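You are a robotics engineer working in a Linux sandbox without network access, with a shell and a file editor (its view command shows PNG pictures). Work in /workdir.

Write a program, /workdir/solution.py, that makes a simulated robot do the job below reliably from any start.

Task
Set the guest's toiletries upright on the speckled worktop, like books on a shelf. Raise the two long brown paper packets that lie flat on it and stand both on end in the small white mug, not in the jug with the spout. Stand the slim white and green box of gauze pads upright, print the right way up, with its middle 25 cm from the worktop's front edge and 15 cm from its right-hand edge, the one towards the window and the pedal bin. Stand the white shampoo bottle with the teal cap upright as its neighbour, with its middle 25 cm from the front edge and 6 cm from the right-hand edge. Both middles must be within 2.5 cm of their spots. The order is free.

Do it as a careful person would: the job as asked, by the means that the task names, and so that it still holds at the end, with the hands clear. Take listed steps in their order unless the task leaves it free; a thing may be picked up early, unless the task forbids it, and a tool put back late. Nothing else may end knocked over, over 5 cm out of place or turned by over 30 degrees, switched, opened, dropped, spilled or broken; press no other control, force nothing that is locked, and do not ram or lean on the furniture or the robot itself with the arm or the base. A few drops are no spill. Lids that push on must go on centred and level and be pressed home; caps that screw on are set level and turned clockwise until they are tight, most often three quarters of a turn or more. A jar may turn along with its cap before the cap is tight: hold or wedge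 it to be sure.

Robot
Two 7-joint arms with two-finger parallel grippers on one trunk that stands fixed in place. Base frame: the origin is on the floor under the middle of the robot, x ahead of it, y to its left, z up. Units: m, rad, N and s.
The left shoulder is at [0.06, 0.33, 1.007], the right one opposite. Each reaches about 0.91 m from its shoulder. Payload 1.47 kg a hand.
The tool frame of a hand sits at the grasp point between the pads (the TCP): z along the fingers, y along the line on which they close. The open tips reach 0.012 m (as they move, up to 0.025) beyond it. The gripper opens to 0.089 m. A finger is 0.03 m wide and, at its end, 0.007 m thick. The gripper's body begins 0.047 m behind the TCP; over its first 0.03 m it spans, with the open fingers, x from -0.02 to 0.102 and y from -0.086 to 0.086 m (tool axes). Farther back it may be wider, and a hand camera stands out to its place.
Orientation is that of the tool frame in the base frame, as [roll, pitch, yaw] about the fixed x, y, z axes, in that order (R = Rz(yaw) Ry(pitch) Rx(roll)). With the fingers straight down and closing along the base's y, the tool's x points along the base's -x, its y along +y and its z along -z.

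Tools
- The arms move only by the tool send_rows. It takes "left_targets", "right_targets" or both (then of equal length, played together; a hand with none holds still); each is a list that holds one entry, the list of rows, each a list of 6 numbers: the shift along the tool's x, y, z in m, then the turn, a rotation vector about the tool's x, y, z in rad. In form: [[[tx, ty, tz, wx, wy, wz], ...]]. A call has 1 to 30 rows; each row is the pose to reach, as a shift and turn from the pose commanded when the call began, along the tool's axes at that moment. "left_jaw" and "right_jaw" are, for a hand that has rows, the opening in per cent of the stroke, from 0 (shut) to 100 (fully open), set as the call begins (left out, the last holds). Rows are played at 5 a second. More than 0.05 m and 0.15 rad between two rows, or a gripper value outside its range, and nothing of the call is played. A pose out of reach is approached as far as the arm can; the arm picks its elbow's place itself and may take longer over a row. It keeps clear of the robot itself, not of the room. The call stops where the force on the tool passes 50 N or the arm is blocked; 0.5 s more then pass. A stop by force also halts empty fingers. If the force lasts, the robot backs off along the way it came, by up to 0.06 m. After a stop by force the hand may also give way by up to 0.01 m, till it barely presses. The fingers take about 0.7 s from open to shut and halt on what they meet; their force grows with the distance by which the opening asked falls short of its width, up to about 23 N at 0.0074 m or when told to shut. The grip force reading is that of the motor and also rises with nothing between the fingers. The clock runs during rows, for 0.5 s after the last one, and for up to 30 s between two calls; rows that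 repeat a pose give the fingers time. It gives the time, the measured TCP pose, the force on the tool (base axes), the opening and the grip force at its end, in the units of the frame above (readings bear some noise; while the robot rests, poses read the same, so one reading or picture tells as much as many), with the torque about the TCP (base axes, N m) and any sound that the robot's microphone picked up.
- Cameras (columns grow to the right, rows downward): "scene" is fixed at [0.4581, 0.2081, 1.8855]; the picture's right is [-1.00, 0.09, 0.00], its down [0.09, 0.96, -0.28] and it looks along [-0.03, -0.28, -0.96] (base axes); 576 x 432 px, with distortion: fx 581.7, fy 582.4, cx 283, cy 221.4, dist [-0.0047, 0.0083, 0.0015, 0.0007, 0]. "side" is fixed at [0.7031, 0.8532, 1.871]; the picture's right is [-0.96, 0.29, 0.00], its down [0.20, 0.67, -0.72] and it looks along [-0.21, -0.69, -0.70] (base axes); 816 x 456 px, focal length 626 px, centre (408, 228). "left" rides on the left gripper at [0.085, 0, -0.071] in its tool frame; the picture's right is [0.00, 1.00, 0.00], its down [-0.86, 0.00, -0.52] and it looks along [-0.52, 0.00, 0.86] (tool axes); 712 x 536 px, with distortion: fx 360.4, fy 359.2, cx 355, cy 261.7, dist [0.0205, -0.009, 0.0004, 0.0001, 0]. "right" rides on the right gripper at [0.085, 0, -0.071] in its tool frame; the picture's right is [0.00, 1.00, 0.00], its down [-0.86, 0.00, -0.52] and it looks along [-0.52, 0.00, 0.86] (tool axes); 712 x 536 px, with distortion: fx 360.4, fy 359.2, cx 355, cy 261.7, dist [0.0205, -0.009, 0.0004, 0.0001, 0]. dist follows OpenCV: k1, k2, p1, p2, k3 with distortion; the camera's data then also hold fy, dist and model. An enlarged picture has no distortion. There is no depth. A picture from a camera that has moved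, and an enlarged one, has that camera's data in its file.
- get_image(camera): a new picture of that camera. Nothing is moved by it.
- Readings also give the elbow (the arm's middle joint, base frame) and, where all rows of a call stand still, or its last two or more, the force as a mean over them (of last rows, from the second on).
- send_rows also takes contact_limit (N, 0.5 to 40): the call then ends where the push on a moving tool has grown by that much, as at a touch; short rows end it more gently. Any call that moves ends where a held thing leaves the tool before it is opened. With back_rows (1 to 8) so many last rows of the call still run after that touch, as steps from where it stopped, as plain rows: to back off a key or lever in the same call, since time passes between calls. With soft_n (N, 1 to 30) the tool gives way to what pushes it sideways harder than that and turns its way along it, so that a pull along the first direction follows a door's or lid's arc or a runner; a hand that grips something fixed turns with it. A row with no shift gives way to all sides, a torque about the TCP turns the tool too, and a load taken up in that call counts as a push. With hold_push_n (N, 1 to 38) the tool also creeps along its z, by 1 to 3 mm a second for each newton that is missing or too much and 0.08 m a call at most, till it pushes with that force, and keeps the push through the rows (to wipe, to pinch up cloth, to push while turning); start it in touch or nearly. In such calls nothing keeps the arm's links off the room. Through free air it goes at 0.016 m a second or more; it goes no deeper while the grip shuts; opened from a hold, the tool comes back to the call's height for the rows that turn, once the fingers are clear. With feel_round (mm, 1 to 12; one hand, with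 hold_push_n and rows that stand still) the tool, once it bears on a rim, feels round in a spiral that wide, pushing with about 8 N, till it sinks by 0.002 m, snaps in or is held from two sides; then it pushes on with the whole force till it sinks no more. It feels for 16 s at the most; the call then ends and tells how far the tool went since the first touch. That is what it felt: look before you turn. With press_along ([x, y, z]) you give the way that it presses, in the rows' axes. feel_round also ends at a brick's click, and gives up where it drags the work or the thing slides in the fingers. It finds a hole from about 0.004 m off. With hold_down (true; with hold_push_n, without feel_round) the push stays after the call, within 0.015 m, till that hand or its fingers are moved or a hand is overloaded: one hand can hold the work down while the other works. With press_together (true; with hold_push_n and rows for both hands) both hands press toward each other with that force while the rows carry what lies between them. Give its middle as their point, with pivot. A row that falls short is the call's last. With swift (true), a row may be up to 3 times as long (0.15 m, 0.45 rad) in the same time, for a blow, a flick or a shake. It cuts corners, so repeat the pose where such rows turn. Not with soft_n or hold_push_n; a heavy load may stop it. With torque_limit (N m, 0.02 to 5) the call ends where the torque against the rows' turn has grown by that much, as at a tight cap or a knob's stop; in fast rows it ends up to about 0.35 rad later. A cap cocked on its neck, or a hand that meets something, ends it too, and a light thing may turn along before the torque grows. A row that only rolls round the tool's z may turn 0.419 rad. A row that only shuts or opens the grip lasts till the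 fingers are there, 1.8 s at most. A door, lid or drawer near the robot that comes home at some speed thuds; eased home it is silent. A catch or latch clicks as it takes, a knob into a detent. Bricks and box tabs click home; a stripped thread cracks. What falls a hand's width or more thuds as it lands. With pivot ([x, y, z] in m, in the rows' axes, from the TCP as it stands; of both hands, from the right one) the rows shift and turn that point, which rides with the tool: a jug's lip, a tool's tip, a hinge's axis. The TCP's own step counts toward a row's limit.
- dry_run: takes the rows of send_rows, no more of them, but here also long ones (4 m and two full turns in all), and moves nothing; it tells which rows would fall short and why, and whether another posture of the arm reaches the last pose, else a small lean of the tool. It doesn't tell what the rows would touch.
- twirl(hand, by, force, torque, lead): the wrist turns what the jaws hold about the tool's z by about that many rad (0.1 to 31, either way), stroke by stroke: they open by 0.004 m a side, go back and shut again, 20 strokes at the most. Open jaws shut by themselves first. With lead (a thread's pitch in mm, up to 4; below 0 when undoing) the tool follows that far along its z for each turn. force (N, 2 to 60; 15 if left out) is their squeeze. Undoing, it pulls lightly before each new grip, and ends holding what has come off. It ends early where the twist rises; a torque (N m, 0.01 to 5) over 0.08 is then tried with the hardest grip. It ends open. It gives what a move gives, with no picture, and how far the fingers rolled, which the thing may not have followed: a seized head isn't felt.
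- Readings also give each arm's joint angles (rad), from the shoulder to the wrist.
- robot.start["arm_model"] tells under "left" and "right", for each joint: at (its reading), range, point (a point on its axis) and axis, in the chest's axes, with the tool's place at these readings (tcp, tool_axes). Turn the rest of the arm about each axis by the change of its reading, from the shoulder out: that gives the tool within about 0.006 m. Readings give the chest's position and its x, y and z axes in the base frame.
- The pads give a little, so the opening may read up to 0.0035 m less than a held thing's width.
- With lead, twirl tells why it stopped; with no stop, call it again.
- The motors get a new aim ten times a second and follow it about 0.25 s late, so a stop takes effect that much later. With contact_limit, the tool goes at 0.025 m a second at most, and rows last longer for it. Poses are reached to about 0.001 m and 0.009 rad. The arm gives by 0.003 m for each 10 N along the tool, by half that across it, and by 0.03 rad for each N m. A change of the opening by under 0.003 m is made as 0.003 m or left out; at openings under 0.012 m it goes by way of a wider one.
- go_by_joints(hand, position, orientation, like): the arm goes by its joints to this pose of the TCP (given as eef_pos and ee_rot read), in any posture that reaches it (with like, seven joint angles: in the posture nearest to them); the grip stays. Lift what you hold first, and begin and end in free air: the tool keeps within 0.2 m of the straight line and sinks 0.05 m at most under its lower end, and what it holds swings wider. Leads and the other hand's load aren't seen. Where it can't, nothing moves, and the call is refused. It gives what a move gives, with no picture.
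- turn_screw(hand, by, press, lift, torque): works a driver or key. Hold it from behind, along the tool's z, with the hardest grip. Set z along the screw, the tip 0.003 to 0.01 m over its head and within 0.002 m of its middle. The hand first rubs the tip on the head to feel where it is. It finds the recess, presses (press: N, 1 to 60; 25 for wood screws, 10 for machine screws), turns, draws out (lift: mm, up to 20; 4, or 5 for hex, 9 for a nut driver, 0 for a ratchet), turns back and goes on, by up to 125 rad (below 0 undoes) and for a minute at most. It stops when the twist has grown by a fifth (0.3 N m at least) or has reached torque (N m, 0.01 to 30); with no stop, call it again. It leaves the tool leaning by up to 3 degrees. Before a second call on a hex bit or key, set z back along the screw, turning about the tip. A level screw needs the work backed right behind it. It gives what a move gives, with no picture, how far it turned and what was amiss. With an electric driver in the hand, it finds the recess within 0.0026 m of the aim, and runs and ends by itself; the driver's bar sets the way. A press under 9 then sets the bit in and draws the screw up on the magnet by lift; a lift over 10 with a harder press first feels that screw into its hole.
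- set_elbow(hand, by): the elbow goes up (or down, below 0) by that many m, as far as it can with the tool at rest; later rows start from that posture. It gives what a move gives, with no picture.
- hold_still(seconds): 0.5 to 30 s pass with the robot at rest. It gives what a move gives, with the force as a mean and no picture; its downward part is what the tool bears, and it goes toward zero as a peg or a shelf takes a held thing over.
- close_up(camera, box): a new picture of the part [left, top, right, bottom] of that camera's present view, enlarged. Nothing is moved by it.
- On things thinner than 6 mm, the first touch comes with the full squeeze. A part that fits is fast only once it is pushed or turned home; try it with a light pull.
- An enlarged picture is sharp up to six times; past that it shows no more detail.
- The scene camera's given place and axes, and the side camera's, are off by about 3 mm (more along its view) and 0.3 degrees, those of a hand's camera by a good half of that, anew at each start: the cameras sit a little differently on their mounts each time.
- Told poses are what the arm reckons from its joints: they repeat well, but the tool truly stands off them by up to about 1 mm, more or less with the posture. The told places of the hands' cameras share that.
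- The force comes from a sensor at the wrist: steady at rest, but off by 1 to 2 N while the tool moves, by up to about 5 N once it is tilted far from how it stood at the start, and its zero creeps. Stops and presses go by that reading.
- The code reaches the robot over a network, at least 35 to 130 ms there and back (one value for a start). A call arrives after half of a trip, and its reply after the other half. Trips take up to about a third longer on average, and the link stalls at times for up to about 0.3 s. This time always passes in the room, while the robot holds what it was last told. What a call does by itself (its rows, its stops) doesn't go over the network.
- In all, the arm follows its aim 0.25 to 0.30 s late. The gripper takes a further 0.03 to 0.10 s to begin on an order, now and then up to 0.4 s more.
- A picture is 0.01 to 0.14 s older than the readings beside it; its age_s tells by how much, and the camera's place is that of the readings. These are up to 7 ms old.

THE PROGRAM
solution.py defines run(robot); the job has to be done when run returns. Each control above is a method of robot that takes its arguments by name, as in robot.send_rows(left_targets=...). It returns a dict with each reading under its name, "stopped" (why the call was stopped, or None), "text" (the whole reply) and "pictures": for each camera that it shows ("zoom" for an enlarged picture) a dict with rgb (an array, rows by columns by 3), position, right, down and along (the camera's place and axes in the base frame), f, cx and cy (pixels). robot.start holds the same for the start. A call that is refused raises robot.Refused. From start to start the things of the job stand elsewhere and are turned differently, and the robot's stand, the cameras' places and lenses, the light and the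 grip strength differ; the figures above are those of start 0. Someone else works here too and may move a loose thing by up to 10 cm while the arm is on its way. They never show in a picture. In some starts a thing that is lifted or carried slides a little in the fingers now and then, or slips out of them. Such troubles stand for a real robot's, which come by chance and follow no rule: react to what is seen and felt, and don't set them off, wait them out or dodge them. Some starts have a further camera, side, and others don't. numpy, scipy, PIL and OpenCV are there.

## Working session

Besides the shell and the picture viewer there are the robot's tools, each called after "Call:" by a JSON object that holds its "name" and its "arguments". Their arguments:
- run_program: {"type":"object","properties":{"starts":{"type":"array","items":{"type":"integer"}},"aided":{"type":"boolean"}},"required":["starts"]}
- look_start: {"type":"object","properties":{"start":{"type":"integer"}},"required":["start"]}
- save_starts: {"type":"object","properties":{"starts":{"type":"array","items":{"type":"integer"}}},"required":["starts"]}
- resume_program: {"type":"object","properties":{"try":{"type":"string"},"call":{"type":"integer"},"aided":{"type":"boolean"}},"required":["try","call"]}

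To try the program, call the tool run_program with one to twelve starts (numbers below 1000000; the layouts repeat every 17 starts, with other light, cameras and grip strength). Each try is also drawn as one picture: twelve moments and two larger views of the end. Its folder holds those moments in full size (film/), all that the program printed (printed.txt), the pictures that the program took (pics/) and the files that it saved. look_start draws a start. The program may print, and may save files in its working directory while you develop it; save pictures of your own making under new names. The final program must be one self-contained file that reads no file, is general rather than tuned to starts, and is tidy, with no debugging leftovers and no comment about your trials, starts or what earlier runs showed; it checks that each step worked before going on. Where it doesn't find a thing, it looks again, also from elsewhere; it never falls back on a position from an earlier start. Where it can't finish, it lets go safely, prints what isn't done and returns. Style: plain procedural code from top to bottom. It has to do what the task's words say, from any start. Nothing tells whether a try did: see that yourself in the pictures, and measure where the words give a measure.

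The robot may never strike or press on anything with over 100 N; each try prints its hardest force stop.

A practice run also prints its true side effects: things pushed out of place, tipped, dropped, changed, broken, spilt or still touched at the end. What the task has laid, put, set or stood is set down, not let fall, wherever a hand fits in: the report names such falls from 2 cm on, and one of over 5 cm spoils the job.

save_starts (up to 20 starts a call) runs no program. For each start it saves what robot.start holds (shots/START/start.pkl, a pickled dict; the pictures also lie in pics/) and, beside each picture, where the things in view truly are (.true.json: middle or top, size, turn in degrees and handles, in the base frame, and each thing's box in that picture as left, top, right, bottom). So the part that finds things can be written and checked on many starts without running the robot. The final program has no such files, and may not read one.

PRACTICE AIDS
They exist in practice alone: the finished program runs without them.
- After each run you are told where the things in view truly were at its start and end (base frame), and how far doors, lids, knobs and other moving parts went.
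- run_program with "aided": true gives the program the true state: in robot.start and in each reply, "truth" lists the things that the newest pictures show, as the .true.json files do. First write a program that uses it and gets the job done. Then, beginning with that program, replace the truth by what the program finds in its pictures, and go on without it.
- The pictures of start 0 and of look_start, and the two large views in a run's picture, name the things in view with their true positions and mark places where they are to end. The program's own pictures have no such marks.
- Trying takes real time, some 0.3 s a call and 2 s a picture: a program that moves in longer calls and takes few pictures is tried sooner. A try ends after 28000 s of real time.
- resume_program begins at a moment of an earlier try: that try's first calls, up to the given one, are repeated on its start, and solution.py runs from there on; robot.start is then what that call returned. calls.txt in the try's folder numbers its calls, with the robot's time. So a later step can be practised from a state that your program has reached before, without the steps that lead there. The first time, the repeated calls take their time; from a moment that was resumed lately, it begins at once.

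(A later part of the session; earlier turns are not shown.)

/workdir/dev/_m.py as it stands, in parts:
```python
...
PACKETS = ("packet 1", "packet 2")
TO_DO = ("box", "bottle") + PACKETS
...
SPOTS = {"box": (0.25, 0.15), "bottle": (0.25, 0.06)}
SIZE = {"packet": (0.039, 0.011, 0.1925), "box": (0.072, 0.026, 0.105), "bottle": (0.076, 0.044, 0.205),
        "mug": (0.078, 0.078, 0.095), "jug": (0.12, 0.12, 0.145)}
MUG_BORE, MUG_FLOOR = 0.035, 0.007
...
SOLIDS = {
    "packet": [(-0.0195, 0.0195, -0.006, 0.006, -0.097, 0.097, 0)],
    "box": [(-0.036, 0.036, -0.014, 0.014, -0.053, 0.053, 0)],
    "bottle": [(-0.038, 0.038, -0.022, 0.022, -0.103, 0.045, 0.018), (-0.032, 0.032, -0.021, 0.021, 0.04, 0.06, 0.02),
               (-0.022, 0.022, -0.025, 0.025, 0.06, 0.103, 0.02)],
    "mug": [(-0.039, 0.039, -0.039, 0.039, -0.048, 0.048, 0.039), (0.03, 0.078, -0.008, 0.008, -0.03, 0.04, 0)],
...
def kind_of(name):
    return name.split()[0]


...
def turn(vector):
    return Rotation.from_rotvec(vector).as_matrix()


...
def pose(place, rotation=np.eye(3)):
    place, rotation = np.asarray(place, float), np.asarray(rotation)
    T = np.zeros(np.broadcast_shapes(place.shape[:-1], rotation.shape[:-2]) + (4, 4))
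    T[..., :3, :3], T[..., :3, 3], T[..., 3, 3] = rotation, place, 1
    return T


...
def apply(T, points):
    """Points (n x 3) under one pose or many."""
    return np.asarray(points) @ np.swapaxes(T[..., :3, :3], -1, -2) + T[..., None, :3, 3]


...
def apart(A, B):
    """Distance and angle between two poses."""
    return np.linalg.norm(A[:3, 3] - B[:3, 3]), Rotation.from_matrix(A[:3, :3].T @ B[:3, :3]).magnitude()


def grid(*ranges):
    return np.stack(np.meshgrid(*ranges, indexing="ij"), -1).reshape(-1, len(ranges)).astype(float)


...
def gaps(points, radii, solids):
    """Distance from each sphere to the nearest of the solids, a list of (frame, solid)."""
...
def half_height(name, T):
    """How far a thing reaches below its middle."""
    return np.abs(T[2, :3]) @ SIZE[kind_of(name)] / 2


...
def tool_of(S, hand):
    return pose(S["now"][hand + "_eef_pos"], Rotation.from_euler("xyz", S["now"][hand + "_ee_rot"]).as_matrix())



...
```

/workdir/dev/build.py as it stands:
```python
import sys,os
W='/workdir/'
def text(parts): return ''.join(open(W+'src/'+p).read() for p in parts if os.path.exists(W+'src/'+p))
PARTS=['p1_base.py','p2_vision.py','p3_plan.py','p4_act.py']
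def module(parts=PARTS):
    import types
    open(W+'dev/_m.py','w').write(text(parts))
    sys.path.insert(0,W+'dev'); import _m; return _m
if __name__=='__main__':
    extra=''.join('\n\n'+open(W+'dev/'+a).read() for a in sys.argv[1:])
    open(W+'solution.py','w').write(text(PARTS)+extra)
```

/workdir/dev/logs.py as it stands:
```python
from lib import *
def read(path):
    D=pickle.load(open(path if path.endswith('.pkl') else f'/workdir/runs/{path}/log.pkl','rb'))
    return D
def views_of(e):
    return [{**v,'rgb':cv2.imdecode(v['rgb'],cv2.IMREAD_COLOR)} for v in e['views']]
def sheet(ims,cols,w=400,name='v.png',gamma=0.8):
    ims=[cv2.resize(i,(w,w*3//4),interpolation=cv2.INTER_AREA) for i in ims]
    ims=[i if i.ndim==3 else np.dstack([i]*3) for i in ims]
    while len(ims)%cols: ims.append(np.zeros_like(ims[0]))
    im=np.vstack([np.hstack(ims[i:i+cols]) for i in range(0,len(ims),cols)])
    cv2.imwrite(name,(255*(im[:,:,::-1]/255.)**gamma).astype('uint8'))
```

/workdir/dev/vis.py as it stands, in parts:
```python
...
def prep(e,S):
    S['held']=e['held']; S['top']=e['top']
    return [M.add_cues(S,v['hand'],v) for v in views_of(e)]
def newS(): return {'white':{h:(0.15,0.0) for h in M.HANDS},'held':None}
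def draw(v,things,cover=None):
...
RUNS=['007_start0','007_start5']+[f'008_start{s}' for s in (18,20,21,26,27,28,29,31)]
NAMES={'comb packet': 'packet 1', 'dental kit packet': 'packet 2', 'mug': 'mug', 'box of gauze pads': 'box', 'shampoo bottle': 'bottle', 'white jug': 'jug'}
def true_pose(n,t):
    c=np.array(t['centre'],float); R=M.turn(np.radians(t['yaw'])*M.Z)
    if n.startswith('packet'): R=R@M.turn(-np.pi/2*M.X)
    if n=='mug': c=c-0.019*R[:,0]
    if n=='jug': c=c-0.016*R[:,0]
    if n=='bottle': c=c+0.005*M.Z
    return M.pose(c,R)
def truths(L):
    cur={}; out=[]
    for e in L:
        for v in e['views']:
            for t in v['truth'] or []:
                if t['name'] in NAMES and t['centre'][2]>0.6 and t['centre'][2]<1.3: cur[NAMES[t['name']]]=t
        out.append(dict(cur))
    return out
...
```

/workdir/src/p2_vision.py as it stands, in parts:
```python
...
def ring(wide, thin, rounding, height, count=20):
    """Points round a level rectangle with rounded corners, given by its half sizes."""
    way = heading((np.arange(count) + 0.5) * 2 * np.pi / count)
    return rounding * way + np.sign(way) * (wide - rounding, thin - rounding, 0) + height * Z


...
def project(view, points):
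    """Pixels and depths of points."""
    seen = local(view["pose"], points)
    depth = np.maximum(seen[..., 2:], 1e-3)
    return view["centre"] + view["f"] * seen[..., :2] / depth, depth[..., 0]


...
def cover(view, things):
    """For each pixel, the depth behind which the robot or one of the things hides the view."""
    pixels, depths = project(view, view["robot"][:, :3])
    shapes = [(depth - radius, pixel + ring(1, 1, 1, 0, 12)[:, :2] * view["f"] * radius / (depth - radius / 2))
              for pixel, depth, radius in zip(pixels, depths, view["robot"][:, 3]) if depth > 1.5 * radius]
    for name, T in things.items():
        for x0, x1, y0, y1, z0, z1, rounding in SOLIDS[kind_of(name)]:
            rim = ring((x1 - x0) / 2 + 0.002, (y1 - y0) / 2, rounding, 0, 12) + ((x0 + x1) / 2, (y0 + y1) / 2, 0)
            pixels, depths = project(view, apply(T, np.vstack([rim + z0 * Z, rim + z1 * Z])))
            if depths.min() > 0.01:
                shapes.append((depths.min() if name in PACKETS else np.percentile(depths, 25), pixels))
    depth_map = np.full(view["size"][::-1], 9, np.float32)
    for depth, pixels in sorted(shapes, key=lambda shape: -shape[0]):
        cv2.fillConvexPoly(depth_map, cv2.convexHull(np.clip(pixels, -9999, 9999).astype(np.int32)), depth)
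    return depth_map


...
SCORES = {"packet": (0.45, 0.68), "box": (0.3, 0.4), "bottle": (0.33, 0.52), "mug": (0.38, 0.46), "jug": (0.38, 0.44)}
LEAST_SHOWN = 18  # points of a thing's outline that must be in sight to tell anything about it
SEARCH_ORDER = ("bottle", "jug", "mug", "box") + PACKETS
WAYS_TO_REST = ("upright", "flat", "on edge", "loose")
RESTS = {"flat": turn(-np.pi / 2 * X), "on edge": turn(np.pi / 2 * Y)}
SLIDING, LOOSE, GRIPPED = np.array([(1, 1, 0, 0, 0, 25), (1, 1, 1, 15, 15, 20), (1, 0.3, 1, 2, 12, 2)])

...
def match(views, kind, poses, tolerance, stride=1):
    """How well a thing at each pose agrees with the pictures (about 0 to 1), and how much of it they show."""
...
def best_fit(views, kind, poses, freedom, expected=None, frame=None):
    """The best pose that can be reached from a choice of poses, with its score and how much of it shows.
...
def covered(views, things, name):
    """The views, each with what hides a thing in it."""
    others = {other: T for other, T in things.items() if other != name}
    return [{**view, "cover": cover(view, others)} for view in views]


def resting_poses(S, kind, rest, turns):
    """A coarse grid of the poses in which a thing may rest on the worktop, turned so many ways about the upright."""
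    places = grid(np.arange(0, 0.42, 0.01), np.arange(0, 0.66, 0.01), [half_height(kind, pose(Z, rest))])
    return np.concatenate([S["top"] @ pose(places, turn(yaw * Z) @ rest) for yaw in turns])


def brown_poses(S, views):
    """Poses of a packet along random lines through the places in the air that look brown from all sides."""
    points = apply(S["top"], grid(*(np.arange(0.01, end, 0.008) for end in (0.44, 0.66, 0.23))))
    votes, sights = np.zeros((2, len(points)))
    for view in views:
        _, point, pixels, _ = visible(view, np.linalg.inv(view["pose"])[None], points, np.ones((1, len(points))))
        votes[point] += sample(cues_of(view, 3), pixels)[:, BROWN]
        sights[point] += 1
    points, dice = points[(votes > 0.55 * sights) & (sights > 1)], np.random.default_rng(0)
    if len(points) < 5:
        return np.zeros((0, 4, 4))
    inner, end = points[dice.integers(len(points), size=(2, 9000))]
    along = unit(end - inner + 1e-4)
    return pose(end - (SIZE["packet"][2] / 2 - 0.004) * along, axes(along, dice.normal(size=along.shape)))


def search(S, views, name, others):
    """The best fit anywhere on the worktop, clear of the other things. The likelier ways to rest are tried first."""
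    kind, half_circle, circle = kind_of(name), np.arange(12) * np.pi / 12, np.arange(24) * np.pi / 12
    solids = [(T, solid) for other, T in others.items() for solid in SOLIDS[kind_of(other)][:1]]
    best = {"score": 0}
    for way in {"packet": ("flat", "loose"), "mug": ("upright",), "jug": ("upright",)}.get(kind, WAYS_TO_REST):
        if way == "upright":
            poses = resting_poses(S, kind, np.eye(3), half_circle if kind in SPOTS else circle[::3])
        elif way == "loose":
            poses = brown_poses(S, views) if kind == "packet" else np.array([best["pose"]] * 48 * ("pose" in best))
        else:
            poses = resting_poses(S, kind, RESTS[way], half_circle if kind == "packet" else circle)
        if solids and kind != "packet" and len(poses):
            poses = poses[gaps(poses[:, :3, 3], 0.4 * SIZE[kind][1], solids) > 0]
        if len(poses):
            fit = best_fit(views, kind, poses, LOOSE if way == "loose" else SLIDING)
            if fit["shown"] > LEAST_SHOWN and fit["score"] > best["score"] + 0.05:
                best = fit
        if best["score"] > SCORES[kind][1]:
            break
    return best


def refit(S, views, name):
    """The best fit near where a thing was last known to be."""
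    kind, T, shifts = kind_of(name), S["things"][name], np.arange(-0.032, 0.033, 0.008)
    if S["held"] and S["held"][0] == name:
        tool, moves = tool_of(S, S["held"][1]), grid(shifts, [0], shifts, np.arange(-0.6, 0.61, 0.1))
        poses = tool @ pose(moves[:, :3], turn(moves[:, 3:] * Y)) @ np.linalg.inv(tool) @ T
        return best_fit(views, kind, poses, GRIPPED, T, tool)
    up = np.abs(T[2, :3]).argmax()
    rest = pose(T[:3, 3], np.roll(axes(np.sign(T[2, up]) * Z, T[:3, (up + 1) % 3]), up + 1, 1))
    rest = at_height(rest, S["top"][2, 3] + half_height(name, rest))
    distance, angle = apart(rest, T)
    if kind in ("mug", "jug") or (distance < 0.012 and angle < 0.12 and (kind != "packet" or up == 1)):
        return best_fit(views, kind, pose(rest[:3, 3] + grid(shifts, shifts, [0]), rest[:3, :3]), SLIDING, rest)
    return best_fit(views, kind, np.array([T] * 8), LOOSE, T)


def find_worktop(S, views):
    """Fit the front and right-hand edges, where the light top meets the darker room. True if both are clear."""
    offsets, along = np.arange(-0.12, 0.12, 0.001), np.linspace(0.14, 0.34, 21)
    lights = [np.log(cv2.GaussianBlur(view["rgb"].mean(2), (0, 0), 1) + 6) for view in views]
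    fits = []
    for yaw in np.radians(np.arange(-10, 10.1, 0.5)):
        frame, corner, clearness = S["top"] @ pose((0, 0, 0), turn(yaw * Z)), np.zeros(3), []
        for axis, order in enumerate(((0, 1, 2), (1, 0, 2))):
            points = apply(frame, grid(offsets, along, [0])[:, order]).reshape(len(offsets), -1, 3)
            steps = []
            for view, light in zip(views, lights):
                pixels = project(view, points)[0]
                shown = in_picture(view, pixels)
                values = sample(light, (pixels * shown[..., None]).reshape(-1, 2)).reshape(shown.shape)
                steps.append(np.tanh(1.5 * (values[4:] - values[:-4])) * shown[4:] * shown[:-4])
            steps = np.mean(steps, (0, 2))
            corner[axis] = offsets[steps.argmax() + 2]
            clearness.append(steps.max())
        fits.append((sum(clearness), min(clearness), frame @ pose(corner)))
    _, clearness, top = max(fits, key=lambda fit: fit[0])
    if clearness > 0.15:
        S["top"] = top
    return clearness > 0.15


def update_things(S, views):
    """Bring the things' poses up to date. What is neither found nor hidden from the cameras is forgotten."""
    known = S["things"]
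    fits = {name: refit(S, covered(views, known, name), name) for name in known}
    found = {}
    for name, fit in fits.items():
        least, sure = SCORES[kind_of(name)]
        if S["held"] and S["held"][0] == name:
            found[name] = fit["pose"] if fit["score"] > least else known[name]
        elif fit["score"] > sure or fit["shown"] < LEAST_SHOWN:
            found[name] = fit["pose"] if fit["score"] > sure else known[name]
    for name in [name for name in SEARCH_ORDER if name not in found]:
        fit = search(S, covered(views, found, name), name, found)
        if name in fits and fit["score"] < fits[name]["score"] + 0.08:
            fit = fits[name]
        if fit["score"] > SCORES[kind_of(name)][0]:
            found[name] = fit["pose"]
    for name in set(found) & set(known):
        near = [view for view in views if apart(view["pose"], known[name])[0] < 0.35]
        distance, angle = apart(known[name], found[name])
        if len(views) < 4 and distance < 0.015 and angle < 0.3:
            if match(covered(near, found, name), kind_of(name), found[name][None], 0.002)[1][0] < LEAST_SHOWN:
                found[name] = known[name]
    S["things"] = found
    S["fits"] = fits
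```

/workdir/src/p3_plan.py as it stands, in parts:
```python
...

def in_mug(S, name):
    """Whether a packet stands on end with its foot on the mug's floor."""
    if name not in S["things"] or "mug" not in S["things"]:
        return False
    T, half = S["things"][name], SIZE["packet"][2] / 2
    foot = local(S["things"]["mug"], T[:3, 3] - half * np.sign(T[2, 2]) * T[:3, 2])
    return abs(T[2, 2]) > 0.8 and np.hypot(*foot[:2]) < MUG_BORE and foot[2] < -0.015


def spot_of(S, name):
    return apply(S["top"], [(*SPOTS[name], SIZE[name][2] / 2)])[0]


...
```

View /workdir/dev/v.png

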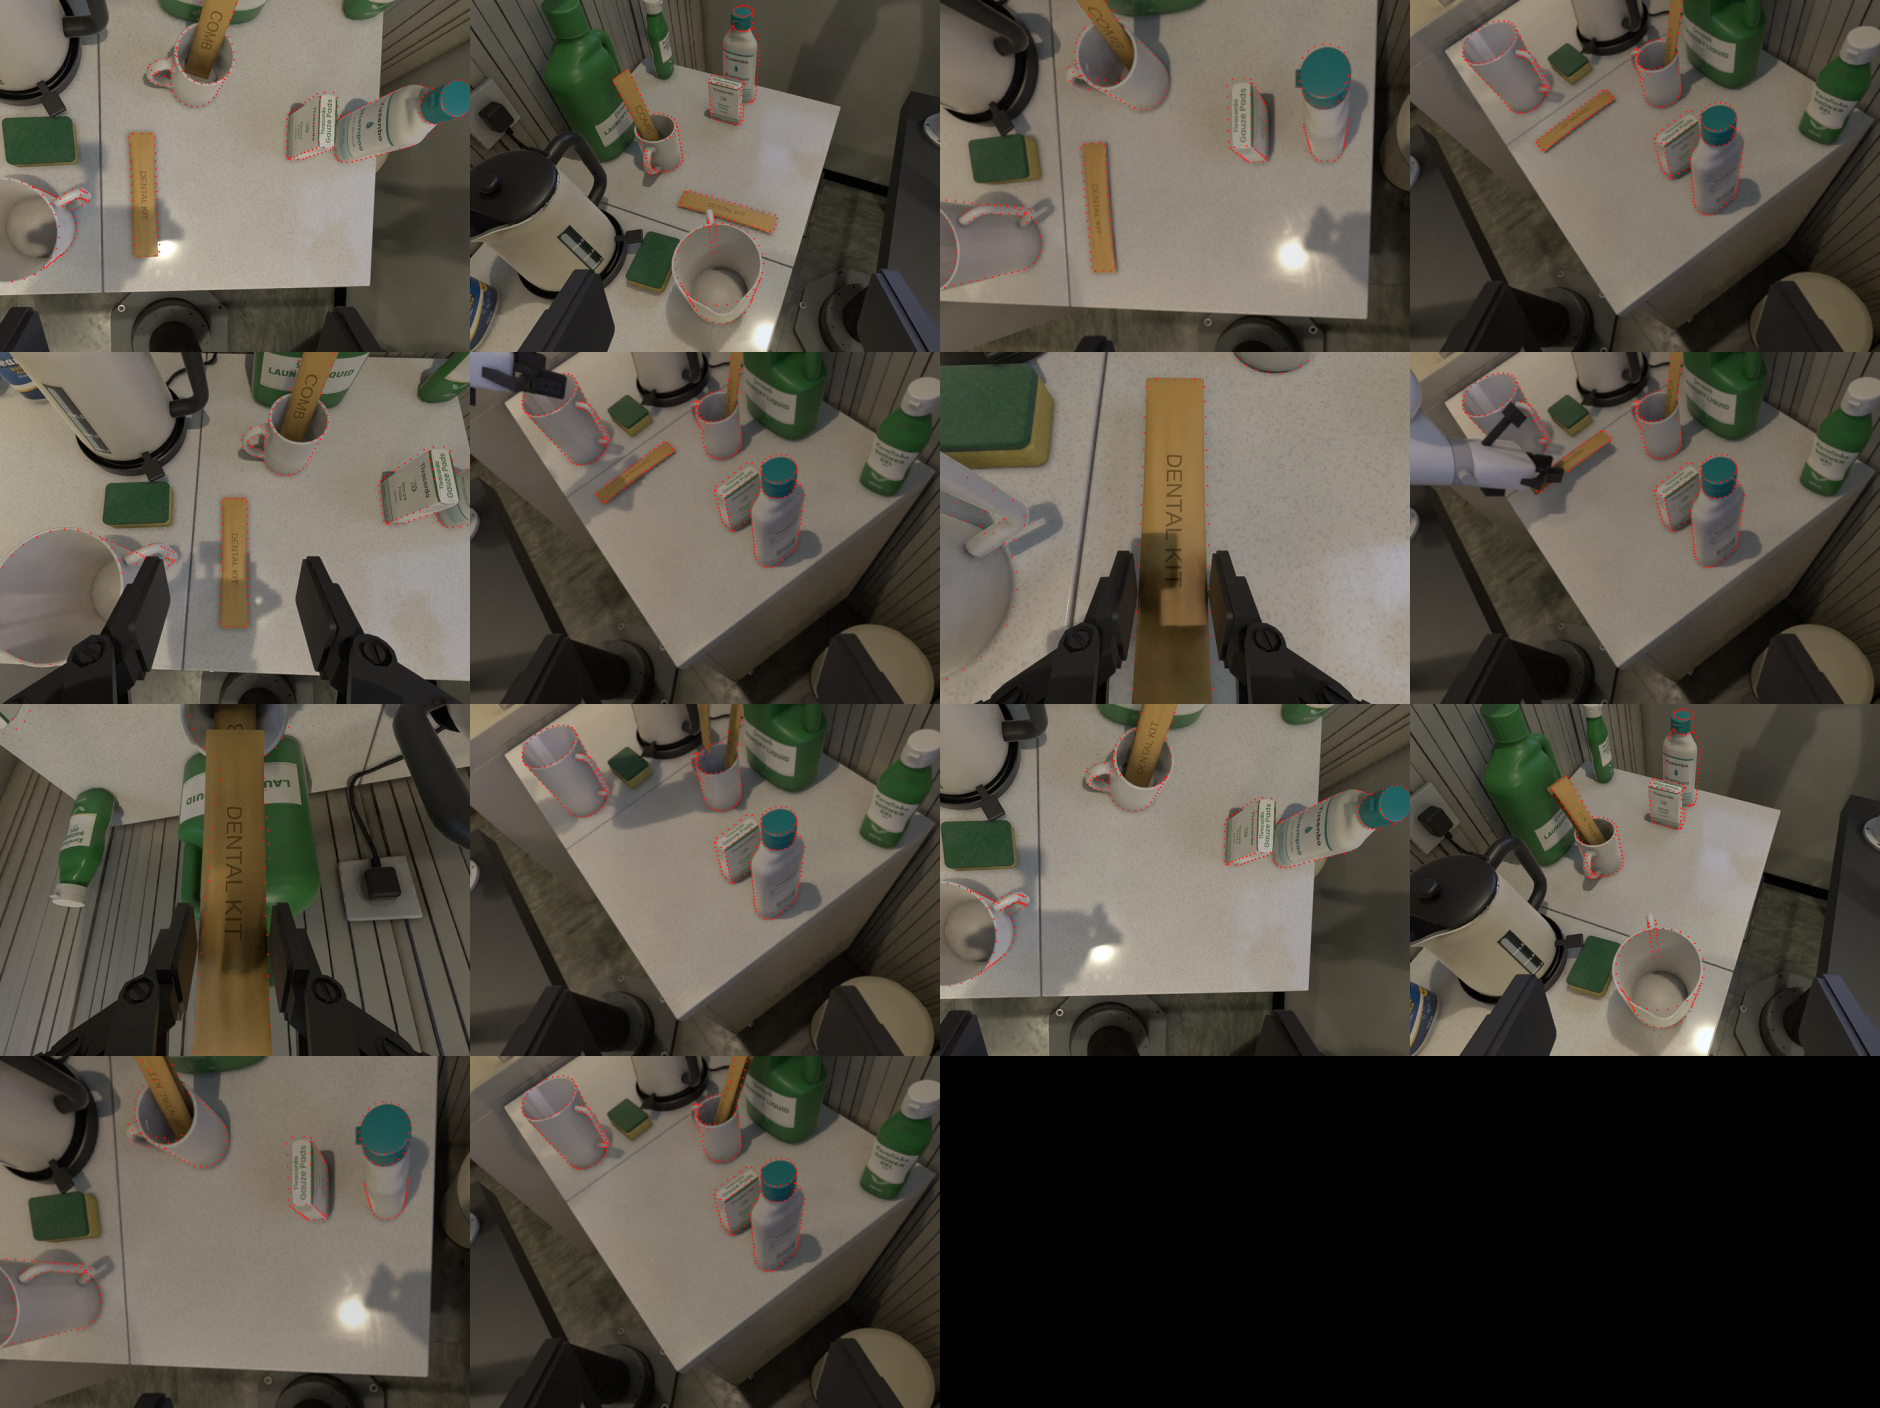

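```bash
cd /workdir/dev; export OMP_NUM_THREADS=1 OPENBLAS_NUM_THREADS=1; python - <<'E'
p='/workdir/src/p2_vision.py'; s=open(p).read()
a=s.index('    for name, T in things.items():\n        for x0'); b=s.index('    depth_map = np.full')
s=s[:a]+'''    for name, T in things.items():
        for x0, x1, y0, y1, z0, z1, rounding in SOLIDS[kind_of(name)]:
            rim = ring((x1 - x0) / 2 + 0.002, (y1 - y0) / 2, rounding, 0, 12) + ((x0 + x1) / 2, (y0 + y1) / 2, 0)
            levels = np.linspace(z0, z1, int((z1 - z0) / 0.025) + 2)
            for low, high in zip(levels, levels[1:]):
                pixels, depths = project(view, apply(T, np.vstack([rim + low * Z, rim + high * Z])))
                if depths.min() > 0.01:
                    shapes.append((depths.min(), pixels))
'''+s[b:]
a=s.index('def resting_poses('); b=s.index('def brown_poses(')
s=s[:a]+'''def all_over(S, name, height, rotation, others):
    """A coarse grid of a thing's poses at a height, slid and turned all over the worktop and clear of the others."""
    places = apply(S["top"], grid(np.arange(0, 0.42, 0.01), np.arange(0, 0.66, 0.01), [0])) * (1, 1, 0) + height * Z
    solids = [(T, SOLIDS[kind_of(other)][0]) for other, T in others.items() if other not in PACKETS]
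    if solids:
        places = places[gaps(places, 0.4 * SIZE[kind_of(name)][1], solids) > 0]
    same_turned = name in PACKETS or (name in SPOTS and rotation[2, 2] > 0.99)
    turns = np.arange(0, np.pi if same_turned else 2 * np.pi, np.pi / (12 if name in TO_DO else 4))
    return np.concatenate([pose(places, turn(yaw * Z) @ rotation) for yaw in turns])


'''+s[b:]
a=s.index('def search('); b=s.index('def find_worktop(')
s=s[:a]+'''def search(S, views, name, others):
    """The best fit of a thing however it rests, the likelier ways first."""
    kind, views, best = kind_of(name), covered(views, others, name), {"score": 0}
    for rest in RESTS[kind]:
        if rest is not None:
            height = S["top"][2, 3] + half_height(name, pose(Z, rest))
            poses, freedom = all_over(S, name, height, rest, others), SLIDING
        elif name in PACKETS:
            poses, freedom = brown_poses(S, views), LOOSE
        else:
            poses, freedom = [best["pose"]] * 48 if "pose" in best else [], LOOSE
        if len(poses):
            fit = best_fit(views, kind, np.array(poses), freedom)
            if fit["shown"] > LEAST_SHOWN and fit["score"] > best["score"] + 0.06:
                best = fit
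        if best["score"] > SCORES[kind][1]:
            break
    return best


def find_things(S, views):
    """Find all things afresh. A packet that was stood in the mug may be hidden there by the other."""
    before, found = S["things"], {}
    stood = [name for name in PACKETS if in_mug(S, name)]
    for name in SEARCH_ORDER:
        fit = search(S, views, name, found)
        if fit["score"] > SCORES[kind_of(name)][0]:
            found[name] = fit["pose"]
    S["things"] = found
    if len(stood) == 2 and in_mug(S, PACKETS[0]) and PACKETS[1] not in found:
        found[PACKETS[1]] = found[PACKETS[0]]
    if all(name in found and name in before for name in PACKETS):
        moved = cdist(*([things[name][:3, 3] for name in PACKETS] for things in (before, found)))
        if 2 * np.trace(moved) > moved.sum():
            found.update(zip(PACKETS, [found[name] for name in PACKETS[::-1]]))


def follow_held(S, views):
    """Measure how the held thing has slid and turned between the fingers."""
    name, hand = S["held"]
    tool, T, shifts = tool_of(S, hand), S["things"][name], np.arange(-0.032, 0.033, 0.008)
    moves = grid(shifts, [0], shifts, np.arange(-0.6, 0.61, 0.1))
    poses = tool @ pose(moves[:, :3], turn(moves[:, 3:] * Y)) @ np.linalg.inv(tool) @ T
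    fit = best_fit(covered(views, S["things"], name), kind_of(name), poses, GRIPPED, T, tool)
    if fit["score"] > SCORES[kind_of(name)][0]:
        S["things"][name] = fit["pose"]
    S["fits"][name] = fit


def follow_resting(S, views, name, T):
    """Where a thing is now that rested at a pose and may have been slid away; None if it is not to be seen."""
    kind, (least, sure), shifts = kind_of(name), SCORES[kind_of(name)], np.arange(-0.032, 0.033, 0.008)
    views = covered(views, S["things"], name)
    if match(views, kind, T[None], 0.002)[1][0] < LEAST_SHOWN:
        return T
    fit = best_fit(views, kind, pose(T[:3, 3] + grid(shifts, shifts, [0]), T[:3, :3]), SLIDING, T)
    S["fits"][name] = fit
    if fit["score"] < sure:
        others = {other: pose_ for other, pose_ in S["things"].items() if other != name}
        poses = all_over(S, name, T[2, 3], T[:3, :3], others)
        far = best_fit(views, kind, poses[np.linalg.norm(poses[:, :3, 3] - T[:3, 3], axis=1) < 0.16], SLIDING)
        if far["score"] > fit["score"] + 0.08 and far["shown"] > LEAST_SHOWN:
            fit = far
    if fit["score"] < least:
        return None
    near = [view for view in views if apart(view["pose"], T)[0] < 0.35]
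    distance, angle = apart(T, fit["pose"])
    moved = distance > 0.015 or angle > 0.35
    return fit["pose"] if moved or match(near, kind, T[None], 0.002)[1][0] > LEAST_SHOWN else T


def follow_things(S, views):
    """Bring the known things up to date. Returns the names of those that are no longer to be seen."""
    things, gone = S["things"], []
    inside = {name: np.linalg.inv(things["mug"]) @ things[name] for name in PACKETS if in_mug(S, name)}
    held = S["held"] and S["held"][0]
    if held:
        follow_held(S, views)
    for name in [name for name in things if name not in inside and name != held]:
        T = follow_resting(S, views, name, things[name])
        if T is None:
            gone.append(name)
        else:
            things[name] = T
    things.update({name: things["mug"] @ T for name, T in inside.items() if name != held})
    return gone


'''+s[b:]
s=s[:s.index('\n\ndef update_things(')]
s=s.replace('''WAYS_TO_REST = ("upright", "flat", "on edge", "loose")
RESTS = {"flat": turn(-np.pi / 2 * X), "on edge": turn(np.pi / 2 * Y)}
''','''UPRIGHT, FLAT, ON_EDGE = np.eye(3), turn(-np.pi / 2 * X), turn(np.pi / 2 * Y)
RESTS = {"packet": (FLAT, None), "box": (UPRIGHT, FLAT, ON_EDGE, None), "bottle": (UPRIGHT, FLAT, None),
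         "mug": (UPRIGHT,), "jug": (UPRIGHT,)}  # None stands for leaning on something
''')
open(p,'w').write(s)
p='/workdir/src/p3_plan.py'; s=open(p).read()
a=s.index('def in_mug('); b=s.index('def spot_of(')
s=s[:a]+'''def in_mug(S, name):
    """Whether a packet stands on end in the mug: it passes through the opening and reaches well down."""
    if name not in S["things"] or "mug" not in S["things"]:
        return False
    T = np.linalg.inv(S["things"]["mug"]) @ S["things"][name]
    if abs(T[2, 2]) < 0.7:
        return False
    at_rim = T[:3, 3] + (SIZE["mug"][2] / 2 - T[2, 3]) / T[2, 2] * T[:3, 2]
    return np.hypot(*at_rim[:2]) < MUG_BORE + 0.005 and T[2, 3] - half_height(name, T) < 0


'''+s[b:]
open(p,'w').write(s)
E
cat > v9.py <<'E'
from vis import *
import os
DRAW=eval(os.environ.get('DRAW','[]')); ims=[]
def replay(r):
    D=read(r); L=D['log']; S=newS(); TR=truths(L); S['things']={}
    for i,e in enumerate(L):
        V=prep(e,S); S['now']=e['now']; S['fits']={}
        if i and L[i-1]['held'] and not e['held']: n=L[i-1]['held'][0]; S['things'][n]=e['things'][n]
        if all(p in S['things'] and p in e['things'] for p in M.PACKETS):
            d=lambda a,b:M.apart(S['things'][a],e['things'][b])[0]
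            if not L[i-1]['held'] and d('packet 1','packet 2')+d('packet 2','packet 1')<d('packet 1','packet 1')+d('packet 2','packet 2'):
                S['things']['packet 1'],S['things']['packet 2']=S['things']['packet 2'],S['things']['packet 1']
        if e['held']: n=e['held'][0]; S['things'][n]=e['things'][n]
        t=time.process_time(); gone=M.find_things(S,V) if e['search'] else M.follow_things(S,V); t=time.process_time()-t
        out=['GONE %s %.2f %d'%(n,S['fits'][n]['score'],S['fits'][n]['shown']) for n in gone or []]
        for n in M.THINGS:
            if n not in S['things']: out.append(f'{n}:NONE'); continue
            T=S['things'][n]; held=e['held'] and e['held'][0]==n
            c=[(np.linalg.norm(true_pose(m,x)[:3,3]-T[:3,3])*1000,x) for m,x in TR[i].items() if M.kind_of(m)==M.kind_of(n)]
            d,x=min(c,key=lambda a:a[0]); f=S['fits'].get(n,{'score':0,'shown':0})
            tl=np.degrees(np.arccos(min(1,abs(T[2,2 if n not in M.PACKETS else 1]))))
            if M.in_mug(S,n) and not e['search'] and not held: continue
            if d>(10 if n=='jug' else 7) or (held and (d>3.5 or n in M.PACKETS and tl>45)) or (x['tilt']>3 and not held): out.append('%s%s%s %.0fmm tilt %.0f/%.0f (%.2f,%d)'%('H:' if held else '',n,'*'*int(M.in_mug(S,n)),d,tl,x['tilt'],f['score'],f['shown']))
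        if i in DRAW: ims.extend(draw(v,S['things']) for v in V)
        if out: print(r[9:],i,'S' if e['search'] else 'w','%.1fs'%t,' | '.join(out),flush=True)
for r in sys.argv[1:]: replay([x for x in RUNS if x.endswith('start'+r)][0] if r.isdigit() else r)
if ims: sheet(ims,4 if len(ims)>4 else 2,470 if len(ims)>4 else 700,gamma=0.8)
E
python v9.py 0 5 18 20 21 > o0.txt & python v9.py 26 27 28 29 31 > o1.txt; wait; cat o0.txt o1.txt
```

```text
0 1 w 0.7s box 7mm tilt 0/0 (0.42,65)
0 4 w 0.8s H:box 8mm tilt 0/0 (0.51,58)
0 5 w 0.8s H:box 6mm tilt 1/0 (0.47,57)
0 10 w 0.7s H:bottle 5mm tilt 2/0 (0.60,57)
0 11 w 0.7s H:bottle 5mm tilt 1/1 (0.65,30)
0 16 w 0.6s H:packet 1 7mm tilt 0/0 (0.76,64)
0 17 w 0.6s H:packet 1 7mm tilt 80/85 (0.72,44)
0 18 S 7.0s packet 1* 3mm tilt 76/76 (0.00,0)
0 23 w 0.5s H:packet 2 29mm tilt 84/83 (0.74,29)
0 24 S 7.2s packet 1 11mm tilt 69/62 (0.00,0) | packet 2* 6mm tilt 66/62 (0.00,0)
5 11 w 0.6s H:bottle 5mm tilt 1/1 (0.68,57)
5 16 w 0.7s H:packet 1 6mm tilt 0/0 (0.78,59)
5 17 w 0.6s H:packet 1 2mm tilt 84/84 (0.72,56)
5 18 S 7.1s packet 1 13mm tilt 44/0 (0.00,0)
5 19 w 0.7s packet 1 13mm tilt 44/0 (0.52,63)
5 20 w 0.7s packet 1 13mm tilt 44/0 (0.54,52)
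5 21 w 0.7s packet 1 13mm tilt 44/0 (0.53,26)
5 22 w 0.6s packet 1 32mm tilt 0/0 (0.00,0) | H:packet 2 7mm tilt 1/0 (0.78,59)
5 23 w 0.8s GONE packet 1 0.01 36 | packet 1 256mm tilt 0/57 (0.01,36) | H:packet 2 8mm tilt 83/83 (0.73,52)
5 24 S 7.4s packet 1* 7mm tilt 74/60 (0.00,0) | packet 2* 4mm tilt 65/66 (0.00,0)
18 3 w 0.6s packet 1 7mm tilt 0/0 (0.74,52)
18 4 w 0.7s H:bottle 15mm tilt 1/0 (0.68,48) | packet 1 7mm tilt 0/0 (0.74,53)
18 5 w 0.6s H:bottle 4mm tilt 1/0 (0.67,33) | packet 1 7mm tilt 0/0 (0.78,39)
18 10 w 0.5s H:packet 1 5mm tilt 6/7 (0.79,43)
18 11 w 0.6s H:packet 1 3mm tilt 89/91 (0.74,47)
18 12 S 7.1s packet 1 8mm tilt 4/0 (0.00,0)
18 13 w 0.6s packet 1 8mm tilt 4/0 (0.66,33)
18 14 w 0.7s packet 1 9mm tilt 4/0 (0.62,35)
18 15 w 0.6s packet 1 9mm tilt 4/0 (0.56,21)
18 16 w 0.7s packet 1 9mm tilt 4/0 (0.57,37)
18 17 w 0.4s packet 1 9mm tilt 4/0 (0.00,0)
18 18 S 7.1s packet 1 3mm tilt 83/97 (0.00,0)
18 19 w 0.7s packet 1 3mm tilt 83/97 (0.62,22)
18 20 w 0.7s packet 1 3mm tilt 83/97 (0.62,22)
18 21 w 0.7s packet 1 3mm tilt 83/97 (0.63,21)
18 22 w 0.8s packet 1 3mm tilt 83/97 (0.63,21)
18 23 w 0.7s packet 1 3mm tilt 83/97 (0.67,29) | H:packet 2 4mm tilt 83/96 (0.73,58)
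18 24 S 7.8s packet 1 5mm tilt 83/97 (0.00,0) | packet 2* 4mm tilt 81/101 (0.00,0)
20 5 w 0.6s H:box 5mm tilt 2/1 (0.51,47)
20 10 w 0.9s H:bottle 15mm tilt 3/0 (0.60,57)
20 11 w 0.6s H:bottle 6mm tilt 1/0 (0.65,27)
20 17 w 0.6s H:packet 2 8mm tilt 84/84 (0.67,64)
20 18 S 7.2s packet 2 16mm tilt 6/0 (0.00,0)
20 19 w 0.7s packet 2 14mm tilt 6/0 (0.60,57)
20 20 w 0.7s packet 2 14mm tilt 6/0 (0.58,57)
20 21 w 0.7s packet 2 14mm tilt 6/0 (0.57,42)
20 22 w 0.5s H:packet 1 15mm tilt 5/0 (0.78,52) | packet 2 29mm tilt 0/0 (0.00,0)
20 23 w 0.8s GONE packet 2 0.02 32 | H:packet 1 4mm tilt 84/96 (0.73,46) | packet 2 216mm tilt 0/83 (0.02,32)
20 24 S 7.3s packet 1 78mm tilt 90/83 (0.00,0) | packet 2* 8mm tilt 80/99 (0.00,0)
21 4 w 0.7s H:bottle 13mm tilt 4/0 (0.66,57)
21 11 w 0.6s H:packet 1 2mm tilt 84/84 (0.78,56)
21 12 S 7.3s packet 1 17mm tilt 46/0 (0.00,0)
21 13 w 0.7s packet 1 17mm tilt 46/0 (0.54,39)
21 14 w 0.7s packet 1 17mm tilt 46/0 (0.67,33)
21 15 w 0.6s packet 1 17mm tilt 46/0 (0.68,27)
21 16 w 0.8s packet 1 17mm tilt 46/0 (0.65,27)
21 17 w 0.6s packet 1 17mm tilt 46/0 (0.68,27)
21 18 S 7.1s packet 1 12mm tilt 13/0 (0.00,0)
21 19 w 0.7s packet 1 12mm tilt 13/0 (0.67,42)
21 20 w 0.7s packet 1 13mm tilt 13/0 (0.66,46)
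21 21 w 0.7s packet 1 18mm tilt 13/0 (0.67,30)
21 22 w 0.6s packet 1 31mm tilt 0/0 (0.00,0) | H:packet 2 4mm tilt 2/0 (0.80,56)
21 23 w 0.7s GONE packet 1 0.02 34 | packet 1 296mm tilt 0/61 (0.02,34) | H:packet 2 2mm tilt 83/96 (0.74,52)
21 24 S 7.2s packet 1 25mm tilt 69/64 (0.00,0) | packet 2* 4mm tilt 83/97 (0.00,0)
26 4 w 0.6s H:box 4mm tilt 1/1 (0.50,25)
26 5 w 0.7s H:box 7mm tilt 0/1 (0.56,41)
26 9 w 0.7s box 7mm tilt 0/0 (0.53,77)
26 10 w 0.7s H:bottle 17mm tilt 2/0 (0.59,57)
26 11 w 0.6s H:bottle 6mm tilt 2/0 (0.64,24)
26 17 w 0.7s H:packet 1 7mm tilt 84/84 (0.72,60)
26 18 S 6.8s packet 1 13mm tilt 14/0 (0.00,0)
26 19 w 0.5s packet 1 13mm tilt 14/0 (0.72,59)
26 20 w 0.7s packet 1 13mm tilt 14/0 (0.66,54)
26 21 w 1.1s GONE packet 2 0.08 51 | packet 1 15mm tilt 14/0 (0.54,43) | packet 2 64mm tilt 0/0 (0.08,51)
26 22 S 5.4s packet 2 15mm tilt 52/0 (0.00,0)
26 23 w 0.9s packet 1 15mm tilt 52/0 (0.52,49)
26 24 w 0.7s packet 1 12mm tilt 52/0 (0.51,37)
26 25 w 0.9s packet 1 14mm tilt 52/0 (0.53,29)
26 26 w 0.6s packet 1 31mm tilt 0/0 (0.00,0) | H:packet 2 4mm tilt 2/0 (0.78,58)
26 27 w 0.9s GONE packet 1 0.03 36 | packet 1 296mm tilt 0/81 (0.03,36) | H:packet 2 6mm tilt 84/96 (0.74,55)
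26 28 S 7.4s packet 1* 12mm tilt 81/81 (0.00,0) | packet 2* 15mm tilt 84/98 (0.00,0)
27 5 w 0.6s H:box 4mm tilt 2/0 (0.54,47)
27 11 w 0.6s H:packet 1 2mm tilt 85/84 (0.76,40)
27 12 S 7.0s packet 1 8mm tilt 3/0 (0.00,0)
27 13 w 0.5s packet 1 8mm tilt 3/0 (0.00,0)
27 14 w 0.7s GONE packet 1 0.35 29 | packet 1 8mm tilt 3/0 (0.35,29)
27 15 w 0.5s packet 1 8mm tilt 3/0 (0.00,0)
27 16 w 0.5s H:bottle 16mm tilt 3/0 (0.65,51) | packet 1 8mm tilt 3/0 (0.00,0)
27 17 w 0.5s H:bottle 4mm tilt 1/2 (0.64,69) | packet 1 8mm tilt 3/0 (0.00,0)
27 18 w 0.5s H:bottle 4mm tilt 2/2 (0.65,69) | packet 1 8mm tilt 3/0 (0.00,0)
27 19 w 0.5s H:bottle 5mm tilt 3/2 (0.64,69) | packet 1 8mm tilt 3/0 (0.00,0)
27 20 w 0.5s H:bottle 4mm tilt 2/2 (0.65,69) | packet 1 8mm tilt 3/0 (0.00,0)
27 21 w 0.5s H:bottle 4mm tilt 2/2 (0.65,69) | packet 1 8mm tilt 3/0 (0.00,0)
27 22 w 0.5s H:bottle 4mm tilt 2/2 (0.65,69) | packet 1 8mm tilt 3/0 (0.00,0)
27 23 w 0.5s H:bottle 5mm tilt 1/2 (0.64,69) | packet 1 8mm tilt 3/0 (0.00,0)
27 24 w 0.8s GONE packet 1 0.43 24 | H:bottle 5mm tilt 15/15 (0.60,69) | packet 1 8mm tilt 3/0 (0.43,24)
27 25 S 6.9s packet 1 10mm tilt 7/0 (0.00,0)
27 26 w 0.5s packet 1 10mm tilt 7/0 (0.76,37)
27 27 w 0.5s packet 1 10mm tilt 7/0 (0.75,42)
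27 28 w 0.5s packet 1 13mm tilt 7/0 (0.75,33)
27 29 w 0.6s packet 1 31mm tilt 0/0 (0.00,0)
27 30 w 0.8s GONE packet 1 0.03 26 | packet 1 239mm tilt 0/57 (0.03,26) | H:packet 2 3mm tilt 83/98 (0.76,58)
27 31 S 7.2s packet 1 102mm tilt 69/59 (0.00,0) | packet 2* 3mm tilt 89/91 (0.00,0)
27 32 w 0.6s GONE packet 1 0.38 55 | packet 1 102mm tilt 69/59 (0.38,55)
27 33 w 0.7s GONE packet 1 0.39 51 | packet 1 102mm tilt 69/59 (0.39,51)
27 34 w 0.6s GONE packet 1 0.33 27 | packet 1 102mm tilt 69/59 (0.33,27)
27 35 w 0.7s H:bottle 5mm tilt 1/0 (0.65,57) | packet 1 102mm tilt 69/59 (0.50,27)
27 36 w 0.5s H:bottle 5mm tilt 1/0 (0.60,21) | packet 1 102mm tilt 69/59 (0.00,0)
27 37 S 7.6s packet 1 104mm tilt 63/59 (0.00,0) | packet 2* 5mm tilt 87/91 (0.00,0)
28 2 w 0.7s box 7mm tilt 0/0 (0.52,63)
28 3 w 0.7s box 7mm tilt 0/0 (0.45,63)
28 4 w 0.8s H:box 6mm tilt 2/0 (0.46,58)
28 5 w 0.6s H:box 9mm tilt 3/0 (0.50,48)
28 7 w 0.6s bottle 7mm tilt 0/0 (0.66,66)
28 8 w 0.6s bottle 8mm tilt 0/0 (0.67,24)
28 9 w 0.6s bottle 8mm tilt 0/0 (0.00,0)
28 11 w 0.8s H:bottle 8mm tilt 1/0 (0.61,21)
28 17 w 0.7s H:packet 2 2mm tilt 84/84 (0.71,61)
28 18 S 6.8s packet 2* 5mm tilt 83/81 (0.00,0)
28 19 S 7.2s packet 2* 3mm tilt 81/81 (0.00,0)
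28 20 S 13.6s packet 2* 4mm tilt 82/81 (0.00,0)
28 21 S 7.1s packet 2* 4mm tilt 83/81 (0.00,0)
28 22 S 14.2s packet 2* 5mm tilt 82/81 (0.00,0)
29 5 w 0.6s H:box 5mm tilt 2/0 (0.61,51)
29 10 w 0.7s H:bottle 5mm tilt 3/0 (0.70,84)
29 11 w 0.6s H:bottle 4mm tilt 0/0 (0.64,57)
29 16 w 0.6s H:packet 2 5mm tilt 1/0 (0.71,52)
29 17 w 0.6s H:packet 2 11mm tilt 84/84 (0.76,48)
29 18 S 6.9s packet 2 13mm tilt 3/0 (0.00,0)
29 19 w 0.4s packet 2 13mm tilt 3/0 (0.68,47)
29 20 w 0.5s packet 2 14mm tilt 3/0 (0.68,50)
29 21 w 0.7s packet 2 16mm tilt 3/0 (0.65,43)
29 22 w 0.6s H:packet 1 4mm tilt 0/0 (0.80,64) | packet 2 29mm tilt 0/0 (0.00,0)
29 23 w 0.7s GONE packet 2 0.00 32 | H:packet 1 1mm tilt 84/96 (0.70,47) | packet 2 212mm tilt 0/60 (0.00,32)
29 24 S 7.7s packet 1* 5mm tilt 88/92 (0.00,0) | packet 2 107mm tilt 89/92 (0.00,0)
31 4 w 0.6s H:box 4mm tilt 2/0 (0.61,51)
31 10 w 0.6s H:bottle 7mm tilt 2/0 (0.59,54)
31 11 w 0.6s H:bottle 7mm tilt 1/1 (0.63,21)
31 12 w 0.6s H:bottle 6mm tilt 1/0 (0.65,27)
31 16 w 0.7s packet 2 7mm tilt 0/0 (0.79,59)
31 18 w 0.7s H:packet 2 10mm tilt 76/84 (0.73,41)
31 19 S 7.1s packet 2 11mm tilt 3/0 (0.00,0)
31 20 w 0.6s packet 2 11mm tilt 3/0 (0.65,32)
31 21 w 0.7s packet 2 12mm tilt 3/0 (0.62,32)
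31 22 w 0.7s packet 2 14mm tilt 3/0 (0.63,26)
31 23 w 0.5s H:packet 1 6mm tilt 1/0 (0.77,43) | packet 2 21mm tilt 3/0 (0.00,0)
31 24 w 0.7s GONE packet 2 0.01 19 | H:packet 1 10mm tilt 88/96 (0.73,42) | packet 2 225mm tilt 3/84 (0.01,19)
31 25 S 7.6s packet 1* 15mm tilt 53/116 (0.00,0) | packet 2* 13mm tilt 66/116 (0.00,0)
```

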